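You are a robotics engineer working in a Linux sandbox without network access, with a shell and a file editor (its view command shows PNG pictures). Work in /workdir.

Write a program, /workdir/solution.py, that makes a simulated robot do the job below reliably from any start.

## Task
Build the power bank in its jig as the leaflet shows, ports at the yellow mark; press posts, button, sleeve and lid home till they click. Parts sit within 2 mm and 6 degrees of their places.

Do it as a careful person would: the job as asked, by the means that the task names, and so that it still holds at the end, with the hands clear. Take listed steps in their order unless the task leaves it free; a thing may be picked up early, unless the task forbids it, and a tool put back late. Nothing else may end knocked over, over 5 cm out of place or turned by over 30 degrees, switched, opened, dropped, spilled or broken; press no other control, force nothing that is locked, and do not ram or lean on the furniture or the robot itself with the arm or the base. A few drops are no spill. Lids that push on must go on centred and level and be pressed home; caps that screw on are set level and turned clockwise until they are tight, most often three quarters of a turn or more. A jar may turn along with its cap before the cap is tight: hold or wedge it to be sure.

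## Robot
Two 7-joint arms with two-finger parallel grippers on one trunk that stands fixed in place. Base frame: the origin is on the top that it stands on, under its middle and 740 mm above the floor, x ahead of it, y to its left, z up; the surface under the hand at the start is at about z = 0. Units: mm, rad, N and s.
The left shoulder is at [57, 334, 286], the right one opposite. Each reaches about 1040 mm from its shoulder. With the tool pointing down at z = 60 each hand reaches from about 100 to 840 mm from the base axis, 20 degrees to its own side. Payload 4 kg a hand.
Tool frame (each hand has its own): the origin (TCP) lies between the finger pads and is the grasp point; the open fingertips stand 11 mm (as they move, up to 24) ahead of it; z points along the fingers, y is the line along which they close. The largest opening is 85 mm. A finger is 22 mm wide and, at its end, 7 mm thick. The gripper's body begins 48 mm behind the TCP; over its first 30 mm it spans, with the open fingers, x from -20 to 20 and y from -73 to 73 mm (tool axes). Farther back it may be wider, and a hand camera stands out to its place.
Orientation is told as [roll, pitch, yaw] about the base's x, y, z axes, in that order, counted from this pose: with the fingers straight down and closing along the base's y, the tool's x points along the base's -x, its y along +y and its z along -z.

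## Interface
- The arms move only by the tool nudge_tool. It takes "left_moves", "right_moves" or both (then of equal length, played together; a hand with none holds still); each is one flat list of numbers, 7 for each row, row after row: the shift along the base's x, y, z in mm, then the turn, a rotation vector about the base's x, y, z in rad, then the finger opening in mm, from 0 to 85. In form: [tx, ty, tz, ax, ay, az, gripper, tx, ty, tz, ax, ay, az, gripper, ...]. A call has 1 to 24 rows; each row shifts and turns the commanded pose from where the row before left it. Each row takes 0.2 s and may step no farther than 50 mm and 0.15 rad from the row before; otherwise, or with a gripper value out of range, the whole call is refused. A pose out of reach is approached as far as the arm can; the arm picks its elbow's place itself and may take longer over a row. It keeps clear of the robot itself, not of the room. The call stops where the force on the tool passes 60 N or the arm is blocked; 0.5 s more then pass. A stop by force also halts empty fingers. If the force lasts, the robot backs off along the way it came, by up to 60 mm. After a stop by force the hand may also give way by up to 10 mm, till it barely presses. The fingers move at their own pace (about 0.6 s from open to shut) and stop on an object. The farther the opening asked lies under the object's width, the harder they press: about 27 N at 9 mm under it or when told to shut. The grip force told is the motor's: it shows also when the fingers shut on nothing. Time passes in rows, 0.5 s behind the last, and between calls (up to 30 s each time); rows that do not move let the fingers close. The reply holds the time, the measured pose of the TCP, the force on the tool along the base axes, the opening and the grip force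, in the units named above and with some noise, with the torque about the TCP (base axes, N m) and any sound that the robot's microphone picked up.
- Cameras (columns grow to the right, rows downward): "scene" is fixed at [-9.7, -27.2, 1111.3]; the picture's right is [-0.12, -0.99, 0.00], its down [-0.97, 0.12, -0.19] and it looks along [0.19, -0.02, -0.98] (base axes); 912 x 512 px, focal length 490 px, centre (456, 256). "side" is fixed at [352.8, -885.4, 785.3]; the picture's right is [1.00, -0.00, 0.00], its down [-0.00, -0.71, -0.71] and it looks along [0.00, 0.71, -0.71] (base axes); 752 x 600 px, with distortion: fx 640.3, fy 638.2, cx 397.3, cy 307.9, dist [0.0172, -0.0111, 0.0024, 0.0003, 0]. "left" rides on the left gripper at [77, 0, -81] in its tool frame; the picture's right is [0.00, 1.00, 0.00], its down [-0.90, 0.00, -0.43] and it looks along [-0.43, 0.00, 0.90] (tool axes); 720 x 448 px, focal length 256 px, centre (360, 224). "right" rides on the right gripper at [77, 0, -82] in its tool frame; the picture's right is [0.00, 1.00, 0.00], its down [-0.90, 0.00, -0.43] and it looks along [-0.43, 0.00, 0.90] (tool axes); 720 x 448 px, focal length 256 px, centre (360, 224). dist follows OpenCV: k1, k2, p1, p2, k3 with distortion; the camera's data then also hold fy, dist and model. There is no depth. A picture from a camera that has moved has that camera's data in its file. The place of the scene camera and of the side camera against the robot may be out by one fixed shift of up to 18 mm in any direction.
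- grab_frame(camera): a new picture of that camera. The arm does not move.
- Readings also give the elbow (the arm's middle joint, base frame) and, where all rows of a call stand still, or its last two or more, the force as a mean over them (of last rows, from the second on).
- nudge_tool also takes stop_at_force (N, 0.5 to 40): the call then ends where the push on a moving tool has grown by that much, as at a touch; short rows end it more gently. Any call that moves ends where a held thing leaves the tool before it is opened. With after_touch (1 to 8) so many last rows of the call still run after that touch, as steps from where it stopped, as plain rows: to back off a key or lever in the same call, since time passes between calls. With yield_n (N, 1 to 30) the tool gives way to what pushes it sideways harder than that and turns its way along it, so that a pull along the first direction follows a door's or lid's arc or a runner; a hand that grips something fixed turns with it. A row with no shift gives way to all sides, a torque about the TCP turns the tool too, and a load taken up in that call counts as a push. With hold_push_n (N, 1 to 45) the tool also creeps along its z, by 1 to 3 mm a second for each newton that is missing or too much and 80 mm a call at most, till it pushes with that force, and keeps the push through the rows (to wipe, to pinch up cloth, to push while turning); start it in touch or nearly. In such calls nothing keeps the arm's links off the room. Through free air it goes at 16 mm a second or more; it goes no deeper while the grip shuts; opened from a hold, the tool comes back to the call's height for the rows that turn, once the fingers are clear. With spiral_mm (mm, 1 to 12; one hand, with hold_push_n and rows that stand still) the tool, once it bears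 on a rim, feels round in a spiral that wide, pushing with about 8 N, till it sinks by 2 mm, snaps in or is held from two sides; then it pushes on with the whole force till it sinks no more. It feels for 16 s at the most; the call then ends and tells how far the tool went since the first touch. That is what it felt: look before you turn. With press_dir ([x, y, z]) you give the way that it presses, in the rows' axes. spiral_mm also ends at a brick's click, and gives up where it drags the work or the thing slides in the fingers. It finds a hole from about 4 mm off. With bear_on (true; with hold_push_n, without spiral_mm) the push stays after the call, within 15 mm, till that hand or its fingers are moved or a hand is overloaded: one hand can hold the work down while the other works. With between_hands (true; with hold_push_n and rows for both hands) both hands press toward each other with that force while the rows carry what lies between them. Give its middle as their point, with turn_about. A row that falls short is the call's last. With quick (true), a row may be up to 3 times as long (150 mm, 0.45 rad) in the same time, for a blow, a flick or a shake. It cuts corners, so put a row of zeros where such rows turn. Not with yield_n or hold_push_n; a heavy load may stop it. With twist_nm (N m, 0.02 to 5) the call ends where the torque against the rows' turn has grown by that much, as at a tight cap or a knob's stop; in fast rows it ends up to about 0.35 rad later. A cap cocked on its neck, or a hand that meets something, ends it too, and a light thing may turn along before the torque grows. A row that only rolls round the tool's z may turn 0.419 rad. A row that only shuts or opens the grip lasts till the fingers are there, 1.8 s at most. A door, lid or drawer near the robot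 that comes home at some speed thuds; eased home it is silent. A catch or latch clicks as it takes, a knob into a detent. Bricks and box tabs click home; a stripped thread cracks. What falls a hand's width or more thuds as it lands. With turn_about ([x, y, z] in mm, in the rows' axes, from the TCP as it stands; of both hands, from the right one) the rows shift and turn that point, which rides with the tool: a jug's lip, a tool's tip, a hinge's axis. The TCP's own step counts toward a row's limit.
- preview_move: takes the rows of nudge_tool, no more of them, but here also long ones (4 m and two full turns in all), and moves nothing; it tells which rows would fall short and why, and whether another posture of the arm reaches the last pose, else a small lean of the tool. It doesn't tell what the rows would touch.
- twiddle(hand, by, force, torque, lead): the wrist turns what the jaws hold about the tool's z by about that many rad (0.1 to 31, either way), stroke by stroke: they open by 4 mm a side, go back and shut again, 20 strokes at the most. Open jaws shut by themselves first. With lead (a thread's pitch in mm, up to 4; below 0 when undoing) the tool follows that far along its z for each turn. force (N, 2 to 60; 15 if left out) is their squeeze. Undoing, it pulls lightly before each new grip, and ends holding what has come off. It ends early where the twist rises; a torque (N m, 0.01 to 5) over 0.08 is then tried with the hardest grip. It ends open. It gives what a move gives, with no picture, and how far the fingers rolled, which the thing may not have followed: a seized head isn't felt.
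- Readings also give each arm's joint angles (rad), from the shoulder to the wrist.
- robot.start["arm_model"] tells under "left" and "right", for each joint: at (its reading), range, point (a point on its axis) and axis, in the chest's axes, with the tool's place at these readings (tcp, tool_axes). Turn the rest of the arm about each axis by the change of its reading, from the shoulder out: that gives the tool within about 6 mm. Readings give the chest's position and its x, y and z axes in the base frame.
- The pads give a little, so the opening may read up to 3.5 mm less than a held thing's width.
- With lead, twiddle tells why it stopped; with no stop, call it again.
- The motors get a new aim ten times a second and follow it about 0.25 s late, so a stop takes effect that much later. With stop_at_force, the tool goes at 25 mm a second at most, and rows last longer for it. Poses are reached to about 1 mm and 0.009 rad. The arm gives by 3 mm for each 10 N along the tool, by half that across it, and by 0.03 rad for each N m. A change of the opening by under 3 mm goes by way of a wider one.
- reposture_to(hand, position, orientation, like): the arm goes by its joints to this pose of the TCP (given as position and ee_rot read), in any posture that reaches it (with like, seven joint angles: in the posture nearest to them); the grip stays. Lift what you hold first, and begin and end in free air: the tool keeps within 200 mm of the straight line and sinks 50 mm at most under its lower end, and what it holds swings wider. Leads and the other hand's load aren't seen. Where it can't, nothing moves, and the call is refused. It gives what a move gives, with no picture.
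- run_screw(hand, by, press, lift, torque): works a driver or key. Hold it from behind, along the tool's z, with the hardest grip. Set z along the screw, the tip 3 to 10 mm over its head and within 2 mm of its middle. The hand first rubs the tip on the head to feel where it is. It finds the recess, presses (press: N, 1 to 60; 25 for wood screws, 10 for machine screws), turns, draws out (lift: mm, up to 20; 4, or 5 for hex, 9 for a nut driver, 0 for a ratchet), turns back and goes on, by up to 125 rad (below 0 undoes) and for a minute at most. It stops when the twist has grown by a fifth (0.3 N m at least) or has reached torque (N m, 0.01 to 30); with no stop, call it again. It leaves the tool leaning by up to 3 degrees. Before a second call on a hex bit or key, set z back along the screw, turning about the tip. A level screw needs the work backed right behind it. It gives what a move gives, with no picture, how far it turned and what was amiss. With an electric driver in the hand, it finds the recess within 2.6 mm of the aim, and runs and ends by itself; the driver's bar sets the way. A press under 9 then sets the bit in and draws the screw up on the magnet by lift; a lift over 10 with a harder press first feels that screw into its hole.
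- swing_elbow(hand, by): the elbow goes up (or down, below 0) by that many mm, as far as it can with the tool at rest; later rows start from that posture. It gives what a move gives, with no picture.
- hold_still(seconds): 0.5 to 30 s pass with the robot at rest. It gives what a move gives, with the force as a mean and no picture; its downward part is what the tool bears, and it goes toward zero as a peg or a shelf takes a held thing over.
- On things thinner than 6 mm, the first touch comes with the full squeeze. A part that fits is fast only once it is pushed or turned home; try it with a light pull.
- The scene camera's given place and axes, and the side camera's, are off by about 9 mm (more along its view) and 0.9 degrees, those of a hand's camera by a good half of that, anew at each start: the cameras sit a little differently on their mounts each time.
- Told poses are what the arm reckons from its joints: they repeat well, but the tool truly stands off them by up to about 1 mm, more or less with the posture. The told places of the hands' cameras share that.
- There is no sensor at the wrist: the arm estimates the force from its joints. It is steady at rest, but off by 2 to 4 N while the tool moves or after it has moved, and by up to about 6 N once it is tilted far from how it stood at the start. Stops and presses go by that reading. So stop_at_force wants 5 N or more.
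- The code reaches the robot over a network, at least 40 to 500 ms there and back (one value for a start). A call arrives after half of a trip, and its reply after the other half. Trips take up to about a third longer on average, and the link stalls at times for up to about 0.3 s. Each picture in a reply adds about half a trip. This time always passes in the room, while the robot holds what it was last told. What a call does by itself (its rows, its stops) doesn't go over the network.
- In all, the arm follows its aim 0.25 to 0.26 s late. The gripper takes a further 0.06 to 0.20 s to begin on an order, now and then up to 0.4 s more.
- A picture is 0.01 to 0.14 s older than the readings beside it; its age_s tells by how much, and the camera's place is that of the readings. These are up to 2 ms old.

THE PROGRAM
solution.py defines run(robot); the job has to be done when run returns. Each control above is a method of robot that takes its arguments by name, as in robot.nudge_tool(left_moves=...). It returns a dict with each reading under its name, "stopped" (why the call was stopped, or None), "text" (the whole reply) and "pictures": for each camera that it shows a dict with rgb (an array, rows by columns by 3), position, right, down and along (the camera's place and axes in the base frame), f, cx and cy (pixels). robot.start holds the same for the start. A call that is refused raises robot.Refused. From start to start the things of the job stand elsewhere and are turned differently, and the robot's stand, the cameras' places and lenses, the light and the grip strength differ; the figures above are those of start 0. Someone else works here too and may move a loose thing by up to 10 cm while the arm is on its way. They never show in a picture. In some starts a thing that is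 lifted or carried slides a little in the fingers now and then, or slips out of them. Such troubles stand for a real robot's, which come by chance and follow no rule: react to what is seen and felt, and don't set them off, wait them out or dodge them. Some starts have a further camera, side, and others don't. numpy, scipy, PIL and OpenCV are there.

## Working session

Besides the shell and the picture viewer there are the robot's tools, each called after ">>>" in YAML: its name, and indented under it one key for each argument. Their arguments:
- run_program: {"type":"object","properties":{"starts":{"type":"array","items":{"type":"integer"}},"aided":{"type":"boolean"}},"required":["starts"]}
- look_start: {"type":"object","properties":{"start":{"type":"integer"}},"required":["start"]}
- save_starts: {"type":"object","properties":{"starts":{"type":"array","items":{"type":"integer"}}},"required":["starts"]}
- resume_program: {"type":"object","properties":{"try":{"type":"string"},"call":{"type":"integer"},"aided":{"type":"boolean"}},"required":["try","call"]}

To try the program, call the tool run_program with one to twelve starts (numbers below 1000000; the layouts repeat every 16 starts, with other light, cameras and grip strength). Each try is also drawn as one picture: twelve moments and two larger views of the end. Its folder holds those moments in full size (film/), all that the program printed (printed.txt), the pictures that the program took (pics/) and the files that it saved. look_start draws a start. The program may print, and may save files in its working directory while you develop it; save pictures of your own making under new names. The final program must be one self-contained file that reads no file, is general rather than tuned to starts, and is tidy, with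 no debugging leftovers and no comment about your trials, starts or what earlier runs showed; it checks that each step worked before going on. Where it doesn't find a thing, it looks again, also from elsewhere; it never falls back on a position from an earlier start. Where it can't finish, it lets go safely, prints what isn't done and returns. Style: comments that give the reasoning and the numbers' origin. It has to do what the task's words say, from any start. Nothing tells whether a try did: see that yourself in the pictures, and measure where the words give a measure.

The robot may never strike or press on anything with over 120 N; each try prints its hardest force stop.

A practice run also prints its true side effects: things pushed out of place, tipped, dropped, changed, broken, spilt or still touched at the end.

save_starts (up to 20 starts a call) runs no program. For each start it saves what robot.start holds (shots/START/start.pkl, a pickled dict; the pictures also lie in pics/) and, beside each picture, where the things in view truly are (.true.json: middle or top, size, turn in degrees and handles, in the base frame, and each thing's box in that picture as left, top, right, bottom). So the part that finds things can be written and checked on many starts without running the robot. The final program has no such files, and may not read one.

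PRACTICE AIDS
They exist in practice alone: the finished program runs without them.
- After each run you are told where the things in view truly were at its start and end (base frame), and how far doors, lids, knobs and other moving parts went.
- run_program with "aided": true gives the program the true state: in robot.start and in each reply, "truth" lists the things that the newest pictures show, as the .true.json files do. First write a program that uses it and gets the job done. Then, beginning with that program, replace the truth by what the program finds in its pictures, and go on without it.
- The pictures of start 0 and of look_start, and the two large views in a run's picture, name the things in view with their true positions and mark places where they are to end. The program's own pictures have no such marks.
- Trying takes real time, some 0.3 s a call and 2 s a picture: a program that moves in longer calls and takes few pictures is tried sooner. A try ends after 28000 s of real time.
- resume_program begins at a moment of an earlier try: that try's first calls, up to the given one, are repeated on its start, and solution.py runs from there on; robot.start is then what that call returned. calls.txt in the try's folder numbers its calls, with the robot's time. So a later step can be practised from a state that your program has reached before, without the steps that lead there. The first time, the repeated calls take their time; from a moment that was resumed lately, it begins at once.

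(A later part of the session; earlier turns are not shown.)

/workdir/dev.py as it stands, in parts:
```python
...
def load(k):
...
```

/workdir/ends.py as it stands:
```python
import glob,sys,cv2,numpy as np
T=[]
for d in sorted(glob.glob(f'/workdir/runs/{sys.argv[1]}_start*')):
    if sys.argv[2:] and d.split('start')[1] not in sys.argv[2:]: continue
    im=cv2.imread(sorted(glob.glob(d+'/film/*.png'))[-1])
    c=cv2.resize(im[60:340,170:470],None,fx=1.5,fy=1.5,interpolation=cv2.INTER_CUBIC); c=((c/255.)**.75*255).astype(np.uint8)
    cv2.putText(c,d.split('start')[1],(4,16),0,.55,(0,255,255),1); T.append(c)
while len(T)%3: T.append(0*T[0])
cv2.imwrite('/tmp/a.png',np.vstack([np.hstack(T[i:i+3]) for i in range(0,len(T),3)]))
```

>>> run_program:
  starts: [212,213,214,215,40116,40117,40118,40119,731201,731202,731209,731215]

```text
start 212: the program ran to its end; ended at 1187 s after 674 calls; force stops 0; side effects: none; picture: runs/038_start212/film.png
truly, at the start (base frame, mm): case foot middle [291.0, 222.0, 13.0], turned -90.0 degrees; minus rail middle [357.0, 222.0, 17.0], turned -90.0 degrees; deep cell spacer middle [224.0, 217.0, 10.0], turned -95.0 degrees; shallow cell spacer middle [541.0, 309.0, 12.0], turned 118.0 degrees; plus rail middle [291.0, -222.0, 17.0], turned -90.0 degrees; charging board middle [263.0, -55.0, 14.0], turned -118.0 degrees; round cell middle [183.0, 207.0, 34.0], turned 87.0 degrees; round cell middle [438.0, 258.0, 42.0], turned 10.0 degrees; round cell middle [473.0, 195.0, 42.0], turned -169.0 degrees; round cell middle [573.0, -247.0, 34.0], turned 38.0 degrees; round cell middle [221.0, -315.0, 34.0], turned 127.0 degrees; round cell middle [446.0, -444.0, 34.0], turned -159.0 degrees; brass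 post middle [465.0, 352.0, 53.0], turned -90.0 degrees; brass post middle [465.0, -352.0, 53.0], turned -90.0 degrees; push button middle [190.0, 51.0, 5.0], turned -64.0 degrees; case sleeve middle [602.0, -375.0, 44.0], turned -91.0 degrees
truly, at the end (base frame, mm): case foot middle [381.0, 1.0, 27.0], turned -90.0 degrees; minus rail middle [381.0, 0.0, 34.0], turned -90.0 degrees; deep cell spacer middle [381.0, 0.0, 46.0], turned -90.0 degrees; shallow cell spacer middle [380.0, 0.0, 97.0], turned 90.0 degrees; plus rail middle [381.0, 0.0, 106.0], turned -90.0 degrees; charging board middle [381.0, 1.0, 114.0], turned -90.0 degrees; round cell middle [380.0, -33.0, 70.0], turned 131.0 degrees; round cell middle [381.0, 55.0, 70.0], turned -65.0 degrees; round cell middle [380.0, 33.0, 70.0], turned 116.0 degrees; round cell middle [380.0, -11.0, 70.0], turned -112.0 degrees; round cell middle [381.0, -56.0, 70.0], turned 37.0 degrees; round cell middle [381.0, 11.0, 70.0], turned -55.0 degrees; brass post middle [381.0, 74.0, 69.0], turned -180.0 degrees; brass post middle [381.0, -72.0, 69.0], turned 0.0 degrees; push button middle [381.0, -47.0, 117.0], turned -49.0 degrees; case sleeve middle [381.0, 1.0, 72.0], turned 90.0 degrees
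The power bank is built.

start 213: the program ran to its end; ended at 1001 s after 683 calls; force stops 0; side effects: none; picture: runs/038_start213/film.png
truly, at the start (base frame, mm): case foot middle [195.0, 15.0, 5.0], turned 85.0 degrees; minus rail middle [357.0, 222.0, 17.0], turned -90.0 degrees; deep cell spacer middle [212.0, 235.0, 10.0], turned -106.0 degrees; shallow cell spacer middle [465.0, 141.0, 14.0], turned -89.0 degrees; plus rail middle [291.0, -222.0, 17.0], turned -90.0 degrees; charging board middle [254.0, -276.0, 14.0], turned -97.0 degrees; round cell middle [210.0, 362.0, 9.0], turned 80.0 degrees; round cell middle [628.0, 293.0, 34.0], turned -62.0 degrees; round cell middle [515.0, 290.0, 42.0], turned 82.0 degrees; round cell middle [452.0, -177.0, 42.0], turned 29.0 degrees; round cell middle [171.0, -292.0, 34.0], turned 55.0 degrees; round cell middle [405.0, -193.0, 42.0], turned 5.0 degrees; brass post middle [465.0, 352.0, 53.0], turned -90.0 degrees; brass post middle [465.0, -352.0, 53.0], turned -90.0 degrees; push button middle [290.0, 18.0, 13.0], turned -122.0 degrees; case sleeve middle [546.0, -310.0, 50.0], turned 61.0 degrees
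truly, at the end (base frame, mm): case foot middle [381.0, 0.0, 27.0], turned 90.0 degrees; minus rail middle [381.0, 0.0, 34.0], turned -90.0 degrees; deep cell spacer middle [381.0, 0.0, 46.0], turned -90.0 degrees; shallow cell spacer middle [381.0, 0.0, 97.0], turned -90.0 degrees; plus rail middle [381.0, 0.0, 106.0], turned 90.0 degrees; charging board middle [381.0, 0.0, 114.0], turned -90.0 degrees; round cell middle [381.0, -55.0, 70.0], turned -10.0 degrees; round cell middle [381.0, -10.0, 70.0], turned -151.0 degrees; round cell middle [381.0, 33.0, 70.0], turned -8.0 degrees; round cell middle [381.0, 11.0, 70.0], turned 103.0 degrees; round cell middle [381.0, -33.0, 70.0], turned -54.0 degrees; round cell middle [381.0, 55.0, 70.0], turned 65.0 degrees; brass post middle [381.0, 73.0, 69.0], turned -180.0 degrees; brass post middle [381.0, -73.0, 69.0], turned 0.0 degrees; push button middle [381.0, -48.0, 117.0], turned -151.0 degrees; case sleeve middle [381.0, 0.0, 72.0], turned 90.0 degrees
The power bank is built.

start 214: the program ran to its end; ended at 1626 s after 921 calls; force stops 0; side effects: none; picture: runs/038_start214/film.png
truly, at the start (base frame, mm): case foot middle [206.0, 202.0, 10.0], turned -1.0 degrees; minus rail middle [357.0, 222.0, 17.0], turned -90.0 degrees; deep cell spacer middle [423.0, 222.0, 18.0], turned -90.0 degrees; shallow cell spacer middle [548.0, 321.0, 11.0], turned 66.0 degrees; plus rail middle [291.0, -222.0, 17.0], turned -90.0 degrees; charging board middle [481.0, -430.0, 6.0], turned 160.0 degrees; round cell middle [191.0, 281.0, 34.0], turned -92.0 degrees; round cell middle [211.0, 66.0, 34.0], turned -155.0 degrees; round cell middle [293.0, 424.0, 9.0], turned 178.0 degrees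; round cell middle [159.0, -269.0, 9.0], turned 70.0 degrees; round cell middle [221.0, -314.0, 9.0], turned -91.0 degrees; round cell middle [486.0, -300.0, 42.0], turned 40.0 degrees; brass post middle [465.0, 352.0, 53.0], turned -90.0 degrees; brass post middle [465.0, -352.0, 53.0], turned -90.0 degrees; push button middle [474.0, 105.0, 13.0], turned 31.0 degrees; case sleeve middle [301.0, -37.0, 52.0], turned -85.0 degrees
truly, at the end (base frame, mm): case foot middle [381.0, 0.0, 27.0], turned 90.0 degrees; minus rail middle [381.0, 0.0, 34.0], turned -90.0 degrees; deep cell spacer middle [381.0, 0.0, 46.0], turned -90.0 degrees; shallow cell spacer middle [381.0, 0.0, 97.0], turned -90.0 degrees; plus rail middle [381.0, 0.0, 106.0], turned -90.0 degrees; charging board middle [381.0, 0.0, 114.0], turned -90.0 degrees; round cell middle [382.0, 12.0, 70.0], turned 12.0 degrees; round cell middle [382.0, 33.0, 70.0], turned 174.0 degrees; round cell middle [382.0, -32.0, 70.0], turned -120.0 degrees; round cell middle [382.0, -10.0, 70.0], turned 25.0 degrees; round cell middle [382.0, -55.0, 70.0], turned -168.0 degrees; round cell middle [381.0, 55.0, 70.0], turned 136.0 degrees; brass post middle [381.0, 73.0, 69.0], turned 180.0 degrees; brass post middle [381.0, -73.0, 69.0], turned 0.0 degrees; push button middle [381.0, -48.0, 117.0], turned -31.0 degrees; case sleeve middle [381.0, 0.0, 72.0], turned -90.0 degrees
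cell: the right arm was stopped (stopped (right hand): the held thing left the tool; the commanded pose is now the measured one)
cell: the right hand did not get there (stopped in row 4 (right hand): the held thing left the tool; the commanded pose is now the measured one)
cell: the cell does not go home
The power bank is built.

start 215: the program ran to its end; ended at 1089 s after 722 calls; force stops 0; side effects: none; picture: runs/038_start215/film.png
truly, at the start (base frame, mm): case foot middle [191.0, 222.0, 13.0], turned -90.0 degrees; minus rail middle [257.0, 222.0, 17.0], turned -90.0 degrees; deep cell spacer middle [323.0, 222.0, 18.0], turned -90.0 degrees; shallow cell spacer middle [389.0, 222.0, 14.0], turned -90.0 degrees; plus rail middle [191.0, -222.0, 17.0], turned -90.0 degrees; charging board middle [133.0, -57.0, 11.0], turned -70.0 degrees; round cell middle [464.0, 279.0, 9.0], turned 87.0 degrees; round cell middle [73.0, 222.0, 34.0], turned -9.0 degrees; round cell middle [123.0, 427.0, 9.0], turned -180.0 degrees; round cell middle [549.0, -304.0, 34.0], turned -60.0 degrees; round cell middle [252.0, -146.0, 42.0], turned -49.0 degrees; round cell middle [300.0, -159.0, 42.0], turned 91.0 degrees; brass post middle [365.0, 352.0, 53.0], turned -90.0 degrees; brass post middle [365.0, -352.0, 53.0], turned -90.0 degrees; push button middle [305.0, -201.0, 13.0], turned -20.0 degrees; case sleeve middle [390.0, -182.0, 52.0], turned -96.0 degrees
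truly, at the end (base frame, mm): case foot middle [280.0, 1.0, 27.0], turned 90.0 degrees; minus rail middle [281.0, 1.0, 34.0], turned -90.0 degrees; deep cell spacer middle [281.0, 1.0, 46.0], turned -90.0 degrees; shallow cell spacer middle [281.0, 1.0, 97.0], turned -90.0 degrees; plus rail middle [281.0, 1.0, 106.0], turned -90.0 degrees; charging board middle [281.0, 1.0, 114.0], turned -90.0 degrees; round cell middle [281.0, -32.0, 70.0], turned 53.0 degrees; round cell middle [281.0, -10.0, 70.0], turned -10.0 degrees; round cell middle [281.0, -54.0, 70.0], turned -124.0 degrees; round cell middle [282.0, 56.0, 70.0], turned 30.0 degrees; round cell middle [281.0, 12.0, 70.0], turned -79.0 degrees; round cell middle [281.0, 34.0, 70.0], turned 151.0 degrees; brass post middle [281.0, 74.0, 69.0], turned -180.0 degrees; brass post middle [280.0, -72.0, 69.0], turned 0.0 degrees; push button middle [280.0, -47.0, 117.0], turned -51.0 degrees; case sleeve middle [280.0, 1.0, 72.0], turned -90.0 degrees
foot: the foot has slipped out of the fingers
The power bank is built.

start 40116: the program ran to its end; ended at 1300 s after 855 calls; force stops 0; side effects: none; picture: runs/038_start40116/film.png
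truly, at the start (base frame, mm): case foot middle [291.0, 222.0, 13.0], turned -90.0 degrees; minus rail middle [357.0, 222.0, 17.0], turned -90.0 degrees; deep cell spacer middle [224.0, 217.0, 10.0], turned -95.0 degrees; shallow cell spacer middle [541.0, 309.0, 12.0], turned 118.0 degrees; plus rail middle [291.0, -222.0, 17.0], turned -90.0 degrees; charging board middle [263.0, -55.0, 14.0], turned -118.0 degrees; round cell middle [183.0, 207.0, 34.0], turned 87.0 degrees; round cell middle [438.0, 258.0, 42.0], turned 10.0 degrees; round cell middle [473.0, 195.0, 42.0], turned -169.0 degrees; round cell middle [573.0, -247.0, 34.0], turned 38.0 degrees; round cell middle [221.0, -315.0, 34.0], turned 127.0 degrees; round cell middle [446.0, -444.0, 34.0], turned -159.0 degrees; brass post middle [465.0, 352.0, 53.0], turned -90.0 degrees; brass post middle [465.0, -352.0, 53.0], turned -90.0 degrees; push button middle [190.0, 51.0, 5.0], turned -64.0 degrees; case sleeve middle [602.0, -375.0, 44.0], turned -91.0 degrees
truly, at the end (base frame, mm): case foot middle [381.0, 1.0, 27.0], turned -90.0 degrees; minus rail middle [381.0, 0.0, 34.0], turned -90.0 degrees; deep cell spacer middle [381.0, 1.0, 46.0], turned -90.0 degrees; shallow cell spacer middle [381.0, 0.0, 97.0], turned 90.0 degrees; plus rail middle [381.0, 0.0, 106.0], turned -90.0 degrees; charging board middle [381.0, 1.0, 114.0], turned -90.0 degrees; round cell middle [381.0, -32.0, 70.0], turned 132.0 degrees; round cell middle [381.0, 56.0, 70.0], turned -65.0 degrees; round cell middle [381.0, 34.0, 70.0], turned 116.0 degrees; round cell middle [381.0, -11.0, 70.0], turned -111.0 degrees; round cell middle [381.0, -54.0, 70.0], turned 37.0 degrees; round cell middle [381.0, 12.0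, 70.0], turned -55.0 degrees; brass post middle [381.0, 74.0, 69.0], turned 180.0 degrees; brass post middle [381.0, -72.0, 69.0], turned -11.0 degrees; push button middle [381.0, -47.0, 117.0], turned -135.0 degrees; case sleeve middle [381.0, 1.0, 72.0], turned 90.0 degrees
post: the right arm was stopped (stopped (right hand): the held thing left the tool; the commanded pose is now the measured one)
post: the post lay where no grasp had room
post: the post is not where it was seen
post: the post does not click
button: the button is not where it was seen
The power bank is built.

start 40117: the program ran to its end; ended at 1087 s after 698 calls; force stops 0; side effects: none; picture: runs/038_start40117/film.png
truly, at the start (base frame, mm): case foot middle [195.0, 15.0, 5.0], turned 84.0 degrees; minus rail middle [357.0, 222.0, 17.0], turned -90.0 degrees; deep cell spacer middle [212.0, 235.0, 10.0], turned -106.0 degrees; shallow cell spacer middle [465.0, 141.0, 14.0], turned -89.0 degrees; plus rail middle [291.0, -222.0, 17.0], turned -90.0 degrees; charging board middle [254.0, -276.0, 14.0], turned -97.0 degrees; round cell middle [210.0, 362.0, 9.0], turned 80.0 degrees; round cell middle [628.0, 293.0, 34.0], turned -62.0 degrees; round cell middle [515.0, 290.0, 42.0], turned 82.0 degrees; round cell middle [452.0, -177.0, 42.0], turned 29.0 degrees; round cell middle [171.0, -292.0, 34.0], turned 55.0 degrees; round cell middle [405.0, -193.0, 42.0], turned 5.0 degrees; brass post middle [465.0, 352.0, 53.0], turned -90.0 degrees; brass post middle [465.0, -352.0, 53.0], turned -90.0 degrees; push button middle [290.0, 18.0, 13.0], turned -122.0 degrees; case sleeve middle [546.0, -310.0, 50.0], turned 61.0 degrees
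truly, at the end (base frame, mm): case foot middle [380.0, 0.0, 27.0], turned 90.0 degrees; minus rail middle [380.0, 0.0, 34.0], turned -90.0 degrees; deep cell spacer middle [380.0, -1.0, 46.0], turned -90.0 degrees; shallow cell spacer middle [380.0, -1.0, 97.0], turned -90.0 degrees; plus rail middle [380.0, -1.0, 106.0], turned 90.0 degrees; charging board middle [380.0, -1.0, 114.0], turned -90.0 degrees; round cell middle [380.0, -11.0, 70.0], turned -151.0 degrees; round cell middle [379.0, 33.0, 70.0], turned -8.0 degrees; round cell middle [379.0, 11.0, 70.0], turned 104.0 degrees; round cell middle [380.0, -34.0, 70.0], turned -50.0 degrees; round cell middle [380.0, 55.0, 70.0], turned 80.0 degrees; brass post middle [380.0, 73.0, 69.0], turned -180.0 degrees; brass post middle [380.0, -73.0, 69.0], turned 0.0 degrees; push button middle [380.0, -49.0, 117.0], turned -151.0 degrees; case sleeve middle [380.0, 0.0, 72.0], turned 90.0 degrees; case lid middle [380.0, 0.0, 117.0], turned -90.0 degrees
The power bank is built.

start 40118: the program ran to its end; ended at 1577 s after 870 calls; force stops 0; side effects: none; picture: runs/038_start40118/film.png
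truly, at the start (base frame, mm): case foot middle [206.0, 202.0, 10.0], turned -1.0 degrees; minus rail middle [357.0, 222.0, 17.0], turned -90.0 degrees; deep cell spacer middle [423.0, 222.0, 18.0], turned -90.0 degrees; shallow cell spacer middle [548.0, 321.0, 11.0], turned 66.0 degrees; plus rail middle [291.0, -222.0, 17.0], turned -90.0 degrees; charging board middle [481.0, -430.0, 6.0], turned 160.0 degrees; round cell middle [191.0, 281.0, 34.0], turned -92.0 degrees; round cell middle [211.0, 66.0, 34.0], turned -155.0 degrees; round cell middle [293.0, 424.0, 9.0], turned 178.0 degrees; round cell middle [159.0, -269.0, 9.0], turned 70.0 degrees; round cell middle [221.0, -314.0, 9.0], turned -91.0 degrees; round cell middle [486.0, -300.0, 42.0], turned 40.0 degrees; brass post middle [465.0, 352.0, 53.0], turned -90.0 degrees; brass post middle [465.0, -352.0, 53.0], turned -90.0 degrees; push button middle [474.0, 105.0, 13.0], turned 31.0 degrees; case sleeve middle [301.0, -37.0, 52.0], turned -85.0 degrees
truly, at the end (base frame, mm): case foot middle [381.0, 1.0, 27.0], turned 90.0 degrees; minus rail middle [381.0, 1.0, 34.0], turned -90.0 degrees; deep cell spacer middle [381.0, 1.0, 46.0], turned -90.0 degrees; shallow cell spacer middle [381.0, 1.0, 97.0], turned -90.0 degrees; plus rail middle [381.0, 1.0, 106.0], turned -90.0 degrees; charging board middle [381.0, 1.0, 114.0], turned -90.0 degrees; round cell middle [382.0, 12.0, 70.0], turned 13.0 degrees; round cell middle [381.0, 33.0, 70.0], turned -141.0 degrees; round cell middle [381.0, 56.0, 70.0], turned 129.0 degrees; brass post middle [381.0, 74.0, 69.0], turned -180.0 degrees; brass post middle [381.0, -72.0, 69.0], turned -12.0 degrees; push button middle [381.0, -47.0, 117.0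], turned -29.0 degrees; case sleeve middle [381.0, 1.0, 72.0], turned -90.0 degrees; case lid middle [381.0, 1.0, 117.0], turned -90.0 degrees; teal t-shirt middle [323.0, -623.0, 44.0], its own corners (two of the hem, then the upper outer ends) [[417.0, -615.0, 3.0], [313.0, -642.0, 2.0], [404.0, -494.0, 12.0], [392.0, -682.0, 1.0]], the middle of its top edge [213.0, -591.0, 4.0], 12% lying open; batik work cloth middle [354.0, 509.0, 27.0], its own corners [[321.0, 473.0, 11.0], [269.0, 558.0, 0.0], [448.0, 634.0, 1.0], [513.0, 502.0, 1.0]], 28% lying open
cell: the left arm was stopped (stopped (left hand): the held thing left the tool; the commanded pose is now the measured one)
The power bank is built.

start 40119: the program ran to its end; ended at 1050 s after 707 calls; force stops 0; side effects: none; picture: runs/038_start40119/film.png
truly, at the start (base frame, mm): case foot middle [191.0, 222.0, 13.0], turned -90.0 degrees; minus rail middle [257.0, 222.0, 17.0], turned -90.0 degrees; deep cell spacer middle [323.0, 222.0, 18.0], turned -90.0 degrees; shallow cell spacer middle [389.0, 222.0, 14.0], turned -90.0 degrees; plus rail middle [191.0, -222.0, 17.0], turned -90.0 degrees; charging board middle [133.0, -57.0, 11.0], turned -70.0 degrees; round cell middle [464.0, 280.0, 9.0], turned 87.0 degrees; round cell middle [72.0, 222.0, 34.0], turned -9.0 degrees; round cell middle [123.0, 427.0, 9.0], turned -180.0 degrees; round cell middle [549.0, -304.0, 34.0], turned -60.0 degrees; round cell middle [252.0, -146.0, 42.0], turned -49.0 degrees; round cell middle [300.0, -159.0, 42.0], turned 91.0 degrees; brass post middle [365.0, 352.0, 53.0], turned -90.0 degrees; brass post middle [365.0, -352.0, 53.0], turned -90.0 degrees; push button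 middle [305.0, -201.0, 13.0], turned -20.0 degrees; case sleeve middle [390.0, -182.0, 52.0], turned -96.0 degrees
truly, at the end (base frame, mm): case foot middle [281.0, 0.0, 27.0], turned 90.0 degrees; minus rail middle [281.0, 0.0, 34.0], turned -90.0 degrees; deep cell spacer middle [281.0, 0.0, 46.0], turned -90.0 degrees; shallow cell spacer middle [281.0, 0.0, 97.0], turned -90.0 degrees; plus rail middle [281.0, 0.0, 106.0], turned -90.0 degrees; charging board middle [281.0, 0.0, 114.0], turned -90.0 degrees; round cell middle [281.0, -33.0, 70.0], turned -139.0 degrees; round cell middle [281.0, -12.0, 70.0], turned -9.0 degrees; round cell middle [281.0, -56.0, 70.0], turned -144.0 degrees; round cell middle [281.0, 11.0, 70.0], turned -64.0 degrees; round cell middle [281.0, 33.0, 70.0], turned 151.0 degrees; brass post middle [281.0, 73.0, 69.0], turned -180.0 degrees; brass post middle [281.0, -73.0, 69.0], turned 0.0 degrees; push button middle [281.0, -48.0, 117.0], turned -51.0 degrees; case sleeve middle [281.0, 0.0, 72.0], turned -90.0 degrees; case lid middle [281.0, 0.0, 117.0], turned -90.0 degrees
The power bank is built.

start 731201: the program ran to its end; ended at 1087 s after 737 calls; force stops 0; side effects: none; picture: runs/038_start731201/film.png
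truly, at the start (base frame, mm): case foot middle [243.0, 241.0, 12.0], turned 10.0 degrees; minus rail middle [357.0, 222.0, 17.0], turned -90.0 degrees; deep cell spacer middle [423.0, 222.0, 18.0], turned -90.0 degrees; shallow cell spacer middle [482.0, 228.0, 14.0], turned 89.0 degrees; plus rail middle [291.0, -222.0, 17.0], turned -90.0 degrees; charging board middle [249.0, -426.0, 6.0], turned -176.0 degrees; round cell middle [259.0, 112.0, 42.0], turned 124.0 degrees; round cell middle [322.0, 425.0, 9.0], turned 179.0 degrees; round cell middle [305.0, 131.0, 42.0], turned -81.0 degrees; round cell middle [393.0, -415.0, 34.0], turned 152.0 degrees; round cell middle [607.0, -335.0, 34.0], turned -157.0 degrees; round cell middle [455.0, -96.0, 42.0], turned 171.0 degrees; brass post middle [465.0, 352.0, 53.0], turned -90.0 degrees; brass post middle [465.0, -352.0, 53.0], turned -90.0 degrees; push button middle [219.0, 97.0, 5.0], turned 147.0 degrees; case sleeve middle [402.0, -279.0, 52.0], turned -11.0 degrees
truly, at the end (base frame, mm): case foot middle [381.0, 0.0, 27.0], turned 90.0 degrees; minus rail middle [381.0, 0.0, 34.0], turned -90.0 degrees; deep cell spacer middle [381.0, 0.0, 46.0], turned -90.0 degrees; shallow cell spacer middle [381.0, 0.0, 97.0], turned 90.0 degrees; plus rail middle [381.0, 0.0, 106.0], turned -90.0 degrees; charging board middle [381.0, 0.0, 114.0], turned -90.0 degrees; round cell middle [382.0, -32.0, 70.0], turned 79.0 degrees; round cell middle [381.0, -54.0, 70.0], turned -11.0 degrees; round cell middle [381.0, -11.0, 70.0], turned -126.0 degrees; round cell middle [381.0, 33.0, 70.0], turned -103.0 degrees; round cell middle [382.0, 11.0, 70.0], turned -67.0 degrees; round cell middle [381.0, 55.0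, 70.0], turned -125.0 degrees; brass post middle [381.0, 73.0, 69.0], turned 180.0 degrees; brass post middle [381.0, -73.0, 69.0], turned 0.0 degrees; push button middle [381.0, -48.0, 117.0], turned 164.0 degrees; case sleeve middle [381.0, 0.0, 72.0], turned 90.0 degrees
deep spacer: the left arm was stopped (stopped (left hand): the held thing left the tool; the commanded pose is now the measured one)
The power bank is built.

start 731202: the program ran to its end; ended at 1146 s after 731 calls; force stops 0; side effects: none; picture: runs/038_start731202/film.png
truly, at the start (base frame, mm): case foot middle [241.0, 272.0, 13.0], turned -90.0 degrees; minus rail middle [307.0, 272.0, 17.0], turned -90.0 degrees; deep cell spacer middle [454.0, 458.0, 12.0], turned -177.0 degrees; shallow cell spacer middle [439.0, 272.0, 14.0], turned -90.0 degrees; plus rail middle [241.0, -172.0, 17.0], turned -90.0 degrees; charging board middle [183.0, -81.0, 11.0], turned -100.0 degrees; round cell middle [224.0, 427.0, 42.0], turned 125.0 degrees; round cell middle [172.0, 234.0, 34.0], turned -70.0 degrees; round cell middle [207.0, 385.0, 42.0], turned 120.0 degrees; round cell middle [412.0, -360.0, 34.0], turned -171.0 degrees; round cell middle [333.0, -111.0, 42.0], turned 58.0 degrees; round cell middle [449.0, -261.0, 42.0], turned -173.0 degrees; brass post middle [415.0, 402.0, 53.0], turned -90.0 degrees; brass post middle [415.0, -302.0, 53.0], turned -90.0 degrees; push button middle [224.0, 111.0, 13.0], turned 72.0 degrees; case sleeve middle [454.0, -43.0, 52.0], turned 96.0 degrees
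truly, at the end (base frame, mm): case foot middle [331.0, 50.0, 27.0], turned 90.0 degrees; minus rail middle [331.0, 51.0, 34.0], turned -90.0 degrees; deep cell spacer middle [331.0, 50.0, 46.0], turned 90.0 degrees; shallow cell spacer middle [331.0, 50.0, 97.0], turned -90.0 degrees; plus rail middle [330.0, 50.0, 106.0], turned -90.0 degrees; charging board middle [330.0, 50.0, 114.0], turned -90.0 degrees; round cell middle [330.0, 39.0, 70.0], turned -39.0 degrees; round cell middle [330.0, -5.0, 70.0], turned 66.0 degrees; round cell middle [331.0, 17.0, 70.0], turned 15.0 degrees; round cell middle [331.0, 83.0, 70.0], turned -81.0 degrees; round cell middle [330.0, 105.0, 70.0], turned 102.0 degrees; round cell middle [331.0, 61.0, 70.0], turned -98.0 degrees; brass post middle [331.0, 123.0, 69.0], turned 165.0 degrees; brass post middle [331.0, -23.0, 69.0], turned 0.0 degrees; push button middle [331.0, 2.0, 117.0], turned 3.0 degrees; case sleeve middle [331.0, 50.0, 72.0], turned 90.0 degrees
button: the button is not where it was seen
The power bank is built.

start 731209: the program ran to its end; ended at 1218 s after 679 calls; force stops 0; side effects: none; picture: runs/038_start731209/film.png
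truly, at the start (base frame, mm): case foot middle [638.0, 319.0, 5.0], turned -66.0 degrees; minus rail middle [357.0, 222.0, 17.0], turned -90.0 degrees; deep cell spacer middle [466.0, 57.0, 18.0], turned 85.0 degrees; shallow cell spacer middle [177.0, 207.0, 6.0], turned 94.0 degrees; plus rail middle [291.0, -222.0, 17.0], turned -90.0 degrees; charging board middle [234.0, -24.0, 12.0], turned -126.0 degrees; round cell middle [496.0, 301.0, 42.0], turned -114.0 degrees; round cell middle [299.0, 152.0, 42.0], turned -135.0 degrees; round cell middle [306.0, 432.0, 10.0], turned -178.0 degrees; round cell middle [589.0, -331.0, 34.0], turned 125.0 degrees; round cell middle [385.0, -445.0, 34.0], turned -13.0 degrees; round cell middle [209.0, -154.0, 34.0], turned -149.0 degrees; brass post middle [465.0, 352.0, 53.0], turned -90.0 degrees; brass post middle [465.0, -352.0, 53.0], turned -90.0 degrees; push button middle [488.0, -104.0, 13.0], turned -178.0 degrees; case sleeve middle [489.0, -222.0, 52.0], turned -90.0 degrees
truly, at the end (base frame, mm): case foot middle [381.0, 0.0, 27.0], turned -90.0 degrees; minus rail middle [381.0, 0.0, 34.0], turned -90.0 degrees; deep cell spacer middle [381.0, 0.0, 46.0], turned 90.0 degrees; shallow cell spacer middle [381.0, 0.0, 97.0], turned -90.0 degrees; plus rail middle [381.0, 0.0, 106.0], turned -90.0 degrees; charging board middle [381.0, 0.0, 114.0], turned -90.0 degrees; round cell middle [381.0, 33.0, 70.0], turned 156.0 degrees; round cell middle [381.0, -11.0, 70.0], turned 166.0 degrees; round cell middle [382.0, -55.0, 70.0], turned 91.0 degrees; round cell middle [381.0, 11.0, 70.0], turned -145.0 degrees; round cell middle [381.0, 55.0, 70.0], turned 92.0 degrees; round cell middle [382.0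, -34.0, 70.0], turned -164.0 degrees; brass post middle [381.0, 73.0, 69.0], turned -180.0 degrees; brass post middle [381.0, -73.0, 69.0], turned 0.0 degrees; push button middle [381.0, -48.0, 117.0], turned -165.0 degrees; case sleeve middle [381.0, 0.0, 72.0], turned -90.0 degrees
The power bank is built.

start 731215: the program ran to its end; ended at 1035 s after 697 calls; force stops 0; side effects: none; picture: runs/038_start731215/film.png
truly, at the start (base frame, mm): case foot middle [251.0, 76.0, 13.0], turned 33.0 degrees; minus rail middle [357.0, 222.0, 17.0], turned -90.0 degrees; deep cell spacer middle [423.0, 222.0, 18.0], turned -90.0 degrees; shallow cell spacer middle [489.0, 222.0, 14.0], turned -90.0 degrees; plus rail middle [291.0, -222.0, 17.0], turned -90.0 degrees; charging board middle [401.0, -232.0, 18.0], turned 37.0 degrees; round cell middle [221.0, 278.0, 34.0], turned 52.0 degrees; round cell middle [242.0, 339.0, 34.0], turned -38.0 degrees; round cell middle [353.0, 422.0, 9.0], turned 2.0 degrees; round cell middle [195.0, -398.0, 34.0], turned 142.0 degrees; round cell middle [233.0, -190.0, 34.0], turned 101.0 degrees; round cell middle [624.0, -348.0, 34.0], turned -168.0 degrees; brass post middle [465.0, 352.0, 53.0], turned -90.0 degrees; brass post middle [465.0, -352.0, 53.0], turned -90.0 degrees; push button middle [549.0, 309.0, 5.0], turned -121.0 degrees; case sleeve middle [244.0, -71.0, 51.0], turned -148.0 degrees
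truly, at the end (base frame, mm): case foot middle [381.0, 0.0, 27.0], turned 90.0 degrees; minus rail middle [381.0, 0.0, 34.0], turned -90.0 degrees; deep cell spacer middle [381.0, 0.0, 46.0], turned -90.0 degrees; shallow cell spacer middle [381.0, 0.0, 97.0], turned -90.0 degrees; plus rail middle [381.0, 0.0, 106.0], turned -90.0 degrees; charging board middle [381.0, 0.0, 114.0], turned -90.0 degrees; round cell middle [382.0, -11.0, 70.0], turned 157.0 degrees; round cell middle [381.0, 12.0, 70.0], turned 52.0 degrees; round cell middle [382.0, -55.0, 70.0], turned -50.0 degrees; round cell middle [381.0, -33.0, 70.0], turned 82.0 degrees; round cell middle [381.0, 55.0, 70.0], turned -78.0 degrees; brass post middle [381.0, 73.0, 69.0], turned 180.0 degrees; brass post middle [381.0, -73.0, 69.0], turned 0.0 degrees; push button middle [381.0, -48.0, 117.0], turned 149.0 degrees; case sleeve middle [381.0, 0.0, 72.0], turned -90.0 degrees; case lid middle [381.0, 0.0, 118.0], turned -90.0 degrees
The power bank is built.
```

```bash
cd /workdir && cat runs/038_start214/pics/$(ls runs/038_start214/pics | grep json | tail -1) | head -c 600; echo; cat > cells.py <<'E'
import glob,json,cv2,numpy as np
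JIG={8:(381,0),9:(381,0),10:(331,-100),11:(281,50),12:(331,50),13:(381,0),14:(331,50),15:(381,0),0:(331,-100),1:(381,0),2:(331,50),3:(381,0),4:(381,0),5:(381,0),6:(381,0),7:(281,0)}
T=[]; s=2.6
for d in sorted(glob.glob('runs/03[78]_start*')):
    n=int(d.split('start')[1]); jx,jy=JIG[n%16]; best=(-1,None)
    u,w=np.meshgrid(np.arange(-82*s,82*s)/s,np.arange(-20*s,20*s)/s); P=np.dstack([jx-w,jy-u,0*u+101.5])
    for f in sorted(glob.glob(d+'/pics/*_[lr]*.json'))[60:]:
        c=json.load(open(f)); L=(P-c['position'])@np.array([c['right'],c['down'],c['along']]).T
        if np.linalg.norm(L,axis=2).mean()>330: continue
        px=(L[...,:2]/np.maximum(L[...,2:],1)*c['f']+(c['cx'],c['cy'])).astype(np.float32)
        im=cv2.remap(cv2.imread(f[:-4]+'png'),px[...,0],px[...,1],cv2.INTER_CUBIC); x=im.astype(float)+8
        g=(x[...,1]>1.25*x[...,2])&(x[...,1]>1.25*x[...,0]); m=(np.ptp(x,axis=2)<.22*x.max(2))&(x.max(2)>120)
        sc=min(min(g[(np.hypot(u-k,w)<12)].mean(),m[np.hypot(u-k,w)<10].mean()) for k in(-55,-33,-11,11,33,55))*(1+100/np.linalg.norm(L,axis=2).mean())
        if sc>best[0]: best=(sc,im)
    im=((best[1]/255.)**.8*255).astype(np.uint8); cv2.putText(im,str(n),(3,13),0,.5,(0,255,255),1); T.append(im)
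cv2.imwrite('/tmp/b.png',np.vstack([np.hstack(T[i:i+3]) for i in range(0,24,3)]))
E
python cells.py; sed -i 's/fx=1.5,fy=1.5/fx=1.2,fy=1.2/; s/%3/%4/; s/i+3/i+4/; s/len(T),3/len(T),4/' ends.py; python ends.py 038
```

```text
{"position": [380.6, 77.2, 223.3], "right": [1.0, 0.0026, -0.0023], "down": [0.0034, -0.9025, 0.4307], "along": [-0.0009, -0.4307, -0.9025], "f": 255.7, "cx": 360.0, "cy": 224.0, "age_s": 0.043}
```

View /tmp/a.png

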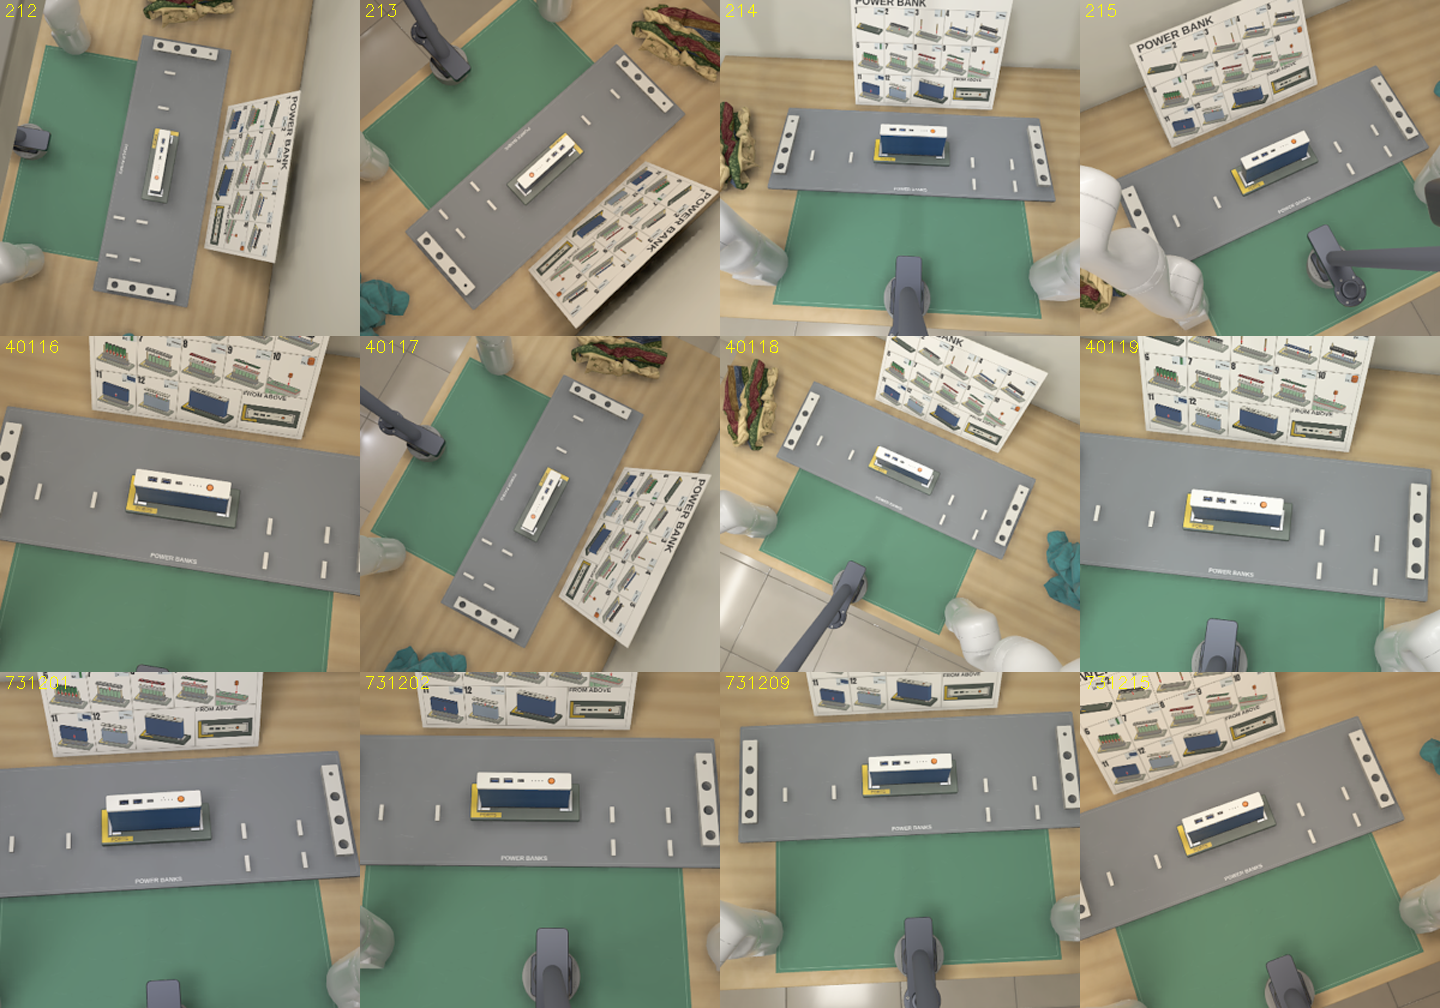

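View /tmp/b.png

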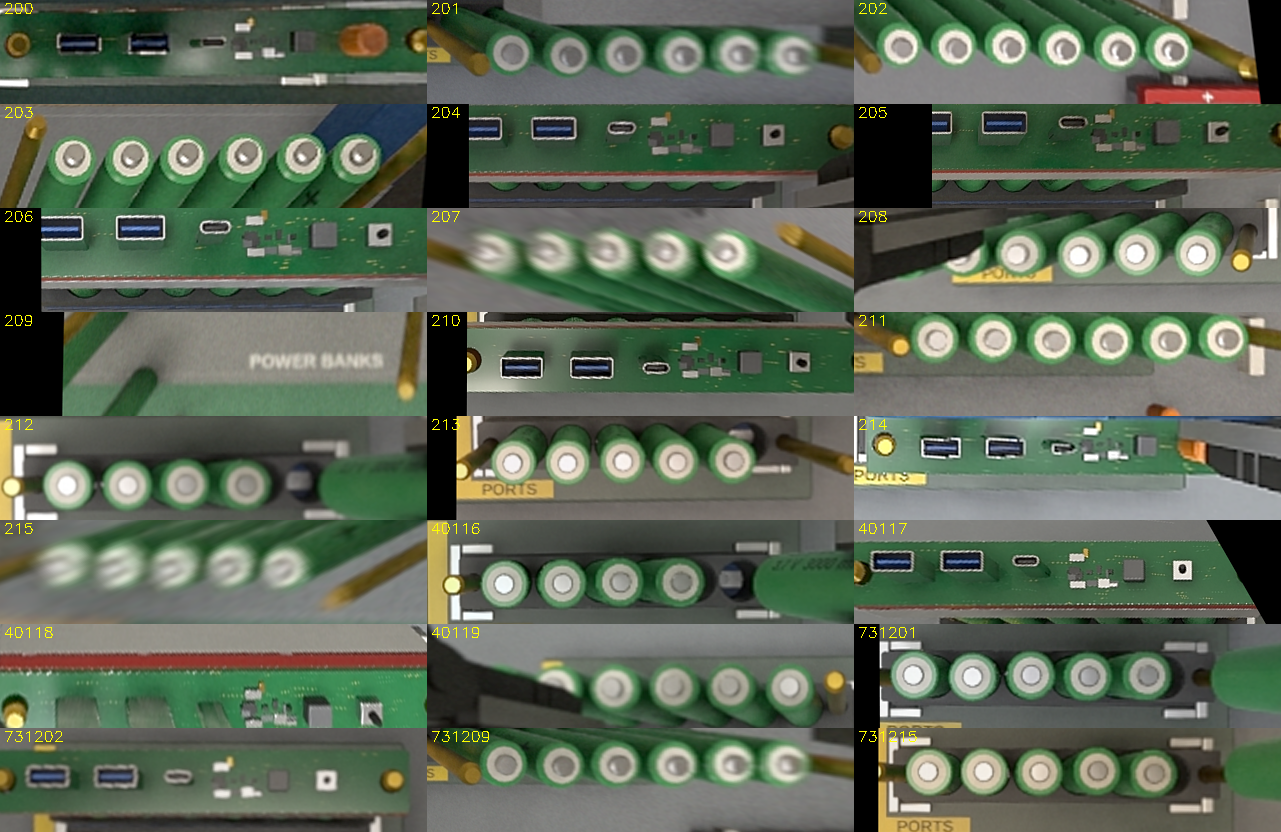

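```bash
cd /workdir && cat > cells.py <<'E'
import glob,json,cv2,numpy as np
JIG={8:(381,0),9:(381,0),10:(331,-100),11:(281,50),12:(331,50),13:(381,0),14:(331,50),15:(381,0),0:(331,-100),1:(381,0),2:(331,50),3:(381,0),4:(381,0),5:(381,0),6:(381,0),7:(281,0)}
T=[]; s=2.6; r=np.hypot(*np.meshgrid(*[np.arange(-23,24)/s]*2)); K=((r>6.7)&(r<9)).astype(np.float32); K=K/K.sum()-(r<6.2)/(r<6.2).sum(); K=K.astype(np.float32)
for d in sorted(glob.glob('runs/03[78]_start*')):
    n=int(d.split('start')[1]); jx,jy=JIG[n%16]; best=(-9,None)
    u,w=np.meshgrid(np.arange(-82*s,82*s)/s,np.arange(-20*s,20*s)/s); P=np.dstack([jx-w,jy-u,0*u+101.5])
    for f in sorted(glob.glob(d+'/pics/*_[lr]*.json'))[85:]:
        c=json.load(open(f)); L=(P-c['position'])@np.array([c['right'],c['down'],c['along']]).T
        if np.linalg.norm(L,axis=2).mean()>330: continue
        px=(L[...,:2]/np.maximum(L[...,2:],1)*c['f']+(c['cx'],c['cy'])).astype(np.float32)
        im=cv2.remap(cv2.imread(f[:-4]+'png'),px[...,0],px[...,1],cv2.INTER_CUBIC); x=np.log(im.astype(np.float32)+12)
        R=cv2.filter2D(np.clip(x[...,1]-np.maximum(x[...,0],x[...,2]),0,.4),-1,K)
        q=[R[np.hypot(u-k,w)<10].max() for k in(-55,-33,-11,11,33,55)]; sc=min(q)+.1*np.mean(q)
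        if sc>best[0]: best=(sc,im)
    im=((best[1]/255.)**1*255).astype(np.uint8); cv2.putText(im,str(n),(3,13),0,.5,(0,255,255),1); T.append(im)
cv2.imwrite('/tmp/b.png',np.vstack([np.hstack(T[i:i+3]) for i in range(0,24,3)]))
E
python cells.py
```

```text
(no output)
```

View /tmp/b.png

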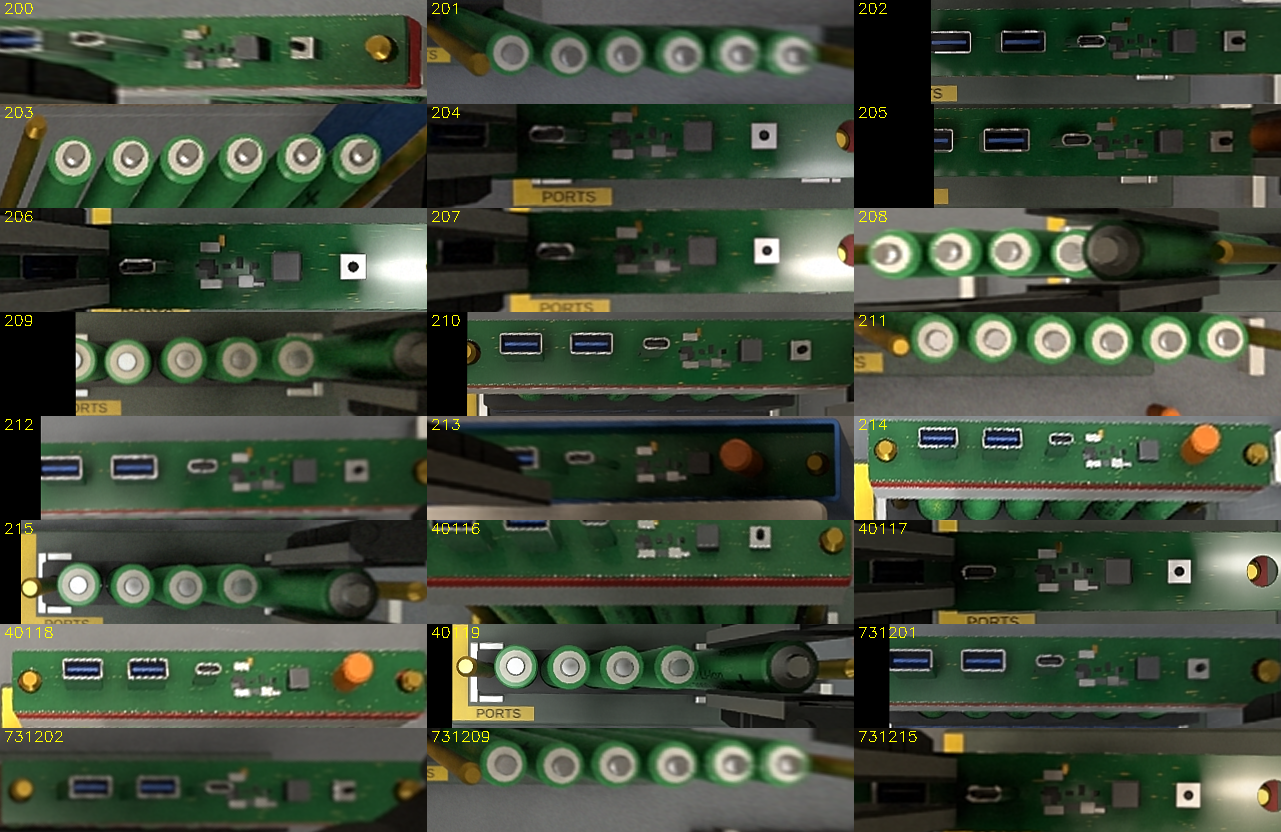

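```bash
cd /workdir && cat > cells.py <<'E'
import glob,json,cv2,numpy as np
JIG={8:(381,0),9:(381,0),10:(331,-100),11:(281,50),12:(331,50),13:(381,0),14:(331,50),15:(381,0),0:(331,-100),1:(381,0),2:(331,50),3:(381,0),4:(381,0),5:(381,0),6:(381,0),7:(281,0)}
T=[]; s=2.6
for d in sorted(glob.glob('runs/03[78]_start*')):
    n=int(d.split('start')[1]); jx,jy=JIG[n%16]; C=[]
    u,w=np.meshgrid(np.arange(-82*s,82*s)/s,np.arange(-20*s,20*s)/s); P=np.dstack([jx-w,jy-u,0*u+103])
    for f in sorted(glob.glob(d+'/pics/*_[lr]*.json'))[-75:]:
        c=json.load(open(f)); L=(P-c['position'])@np.array([c['right'],c['down'],c['along']]).T
        if np.linalg.norm(L,axis=2).mean()>260: continue
        px=(L[...,:2]/np.maximum(L[...,2:],1)*c['f']+(c['cx'],c['cy'])).astype(np.float32); raw=cv2.imread(f[:-4]+'png')
        y=raw[150:330,335:385].astype(float)+10
        if (y[...,2]>1.7*y[...,1]).mean()<.3: continue   # the red rail is in the hand
        im=cv2.remap(raw,px[...,0],px[...,1],cv2.INTER_CUBIC); C.append((im.min(2)[(abs(w)<9)&(abs(u)<64)].mean(),im))
    im=max(C,key=lambda c:c[0])[1] if C else np.zeros((*u.shape,3),np.uint8); cv2.putText(im,str(n),(3,13),0,.5,(0,255,255),1); T.append(im)
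cv2.imwrite('/tmp/b.png',np.vstack([np.hstack(T[i:i+3]) for i in range(0,24,3)]))
E
python cells.py
```

```text
(no output)
```

View /tmp/b.png

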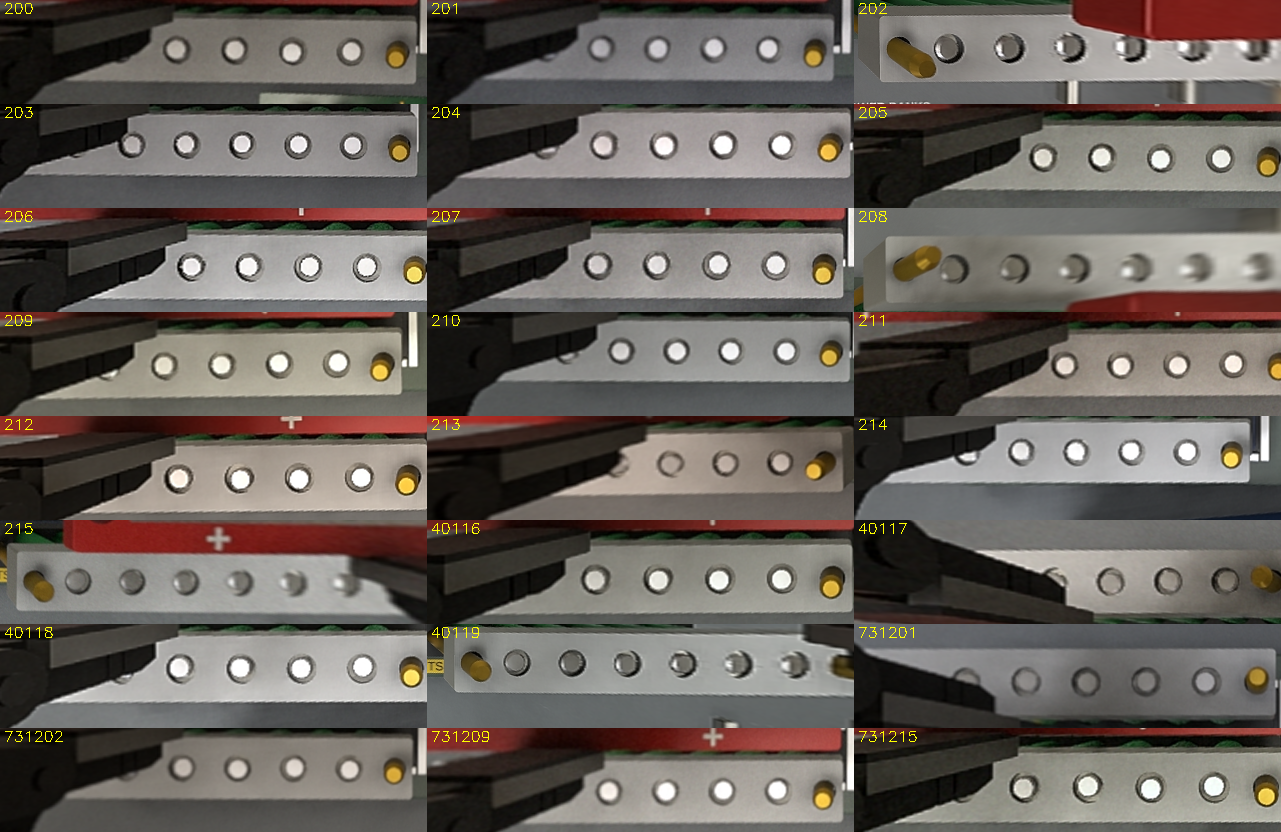

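```bash
cd /workdir && md5sum solution.py runs/037_start200/solution.py runs/038_start731215/solution.py; P="runs/03[78]_start*/printed.txt"; echo built $(grep -l "is built" $P | wc -l); echo slips $(cat $P | grep -c "slipped out\|left the tool") in $(grep -l "slipped out\|left the tool" $P | wc -l); echo moved $(cat $P | grep -c "not where") in $(grep -l "not where" $P | wc -l); grep -v "is built\|slipped out\|left the tool\|not where" $P
```

```text
79ee6853d3ed9ce075df0ad0c22ba9bf  solution.py
79ee6853d3ed9ce075df0ad0c22ba9bf  runs/037_start200/solution.py
79ee6853d3ed9ce075df0ad0c22ba9bf  runs/038_start731215/solution.py
built 24
slips 15 in 9
moved 6 in 5
runs/038_start214/printed.txt:cell: the cell does not go home
runs/038_start40116/printed.txt:post: the post lay where no grasp had room
runs/038_start40116/printed.txt:post: the post does not click
```

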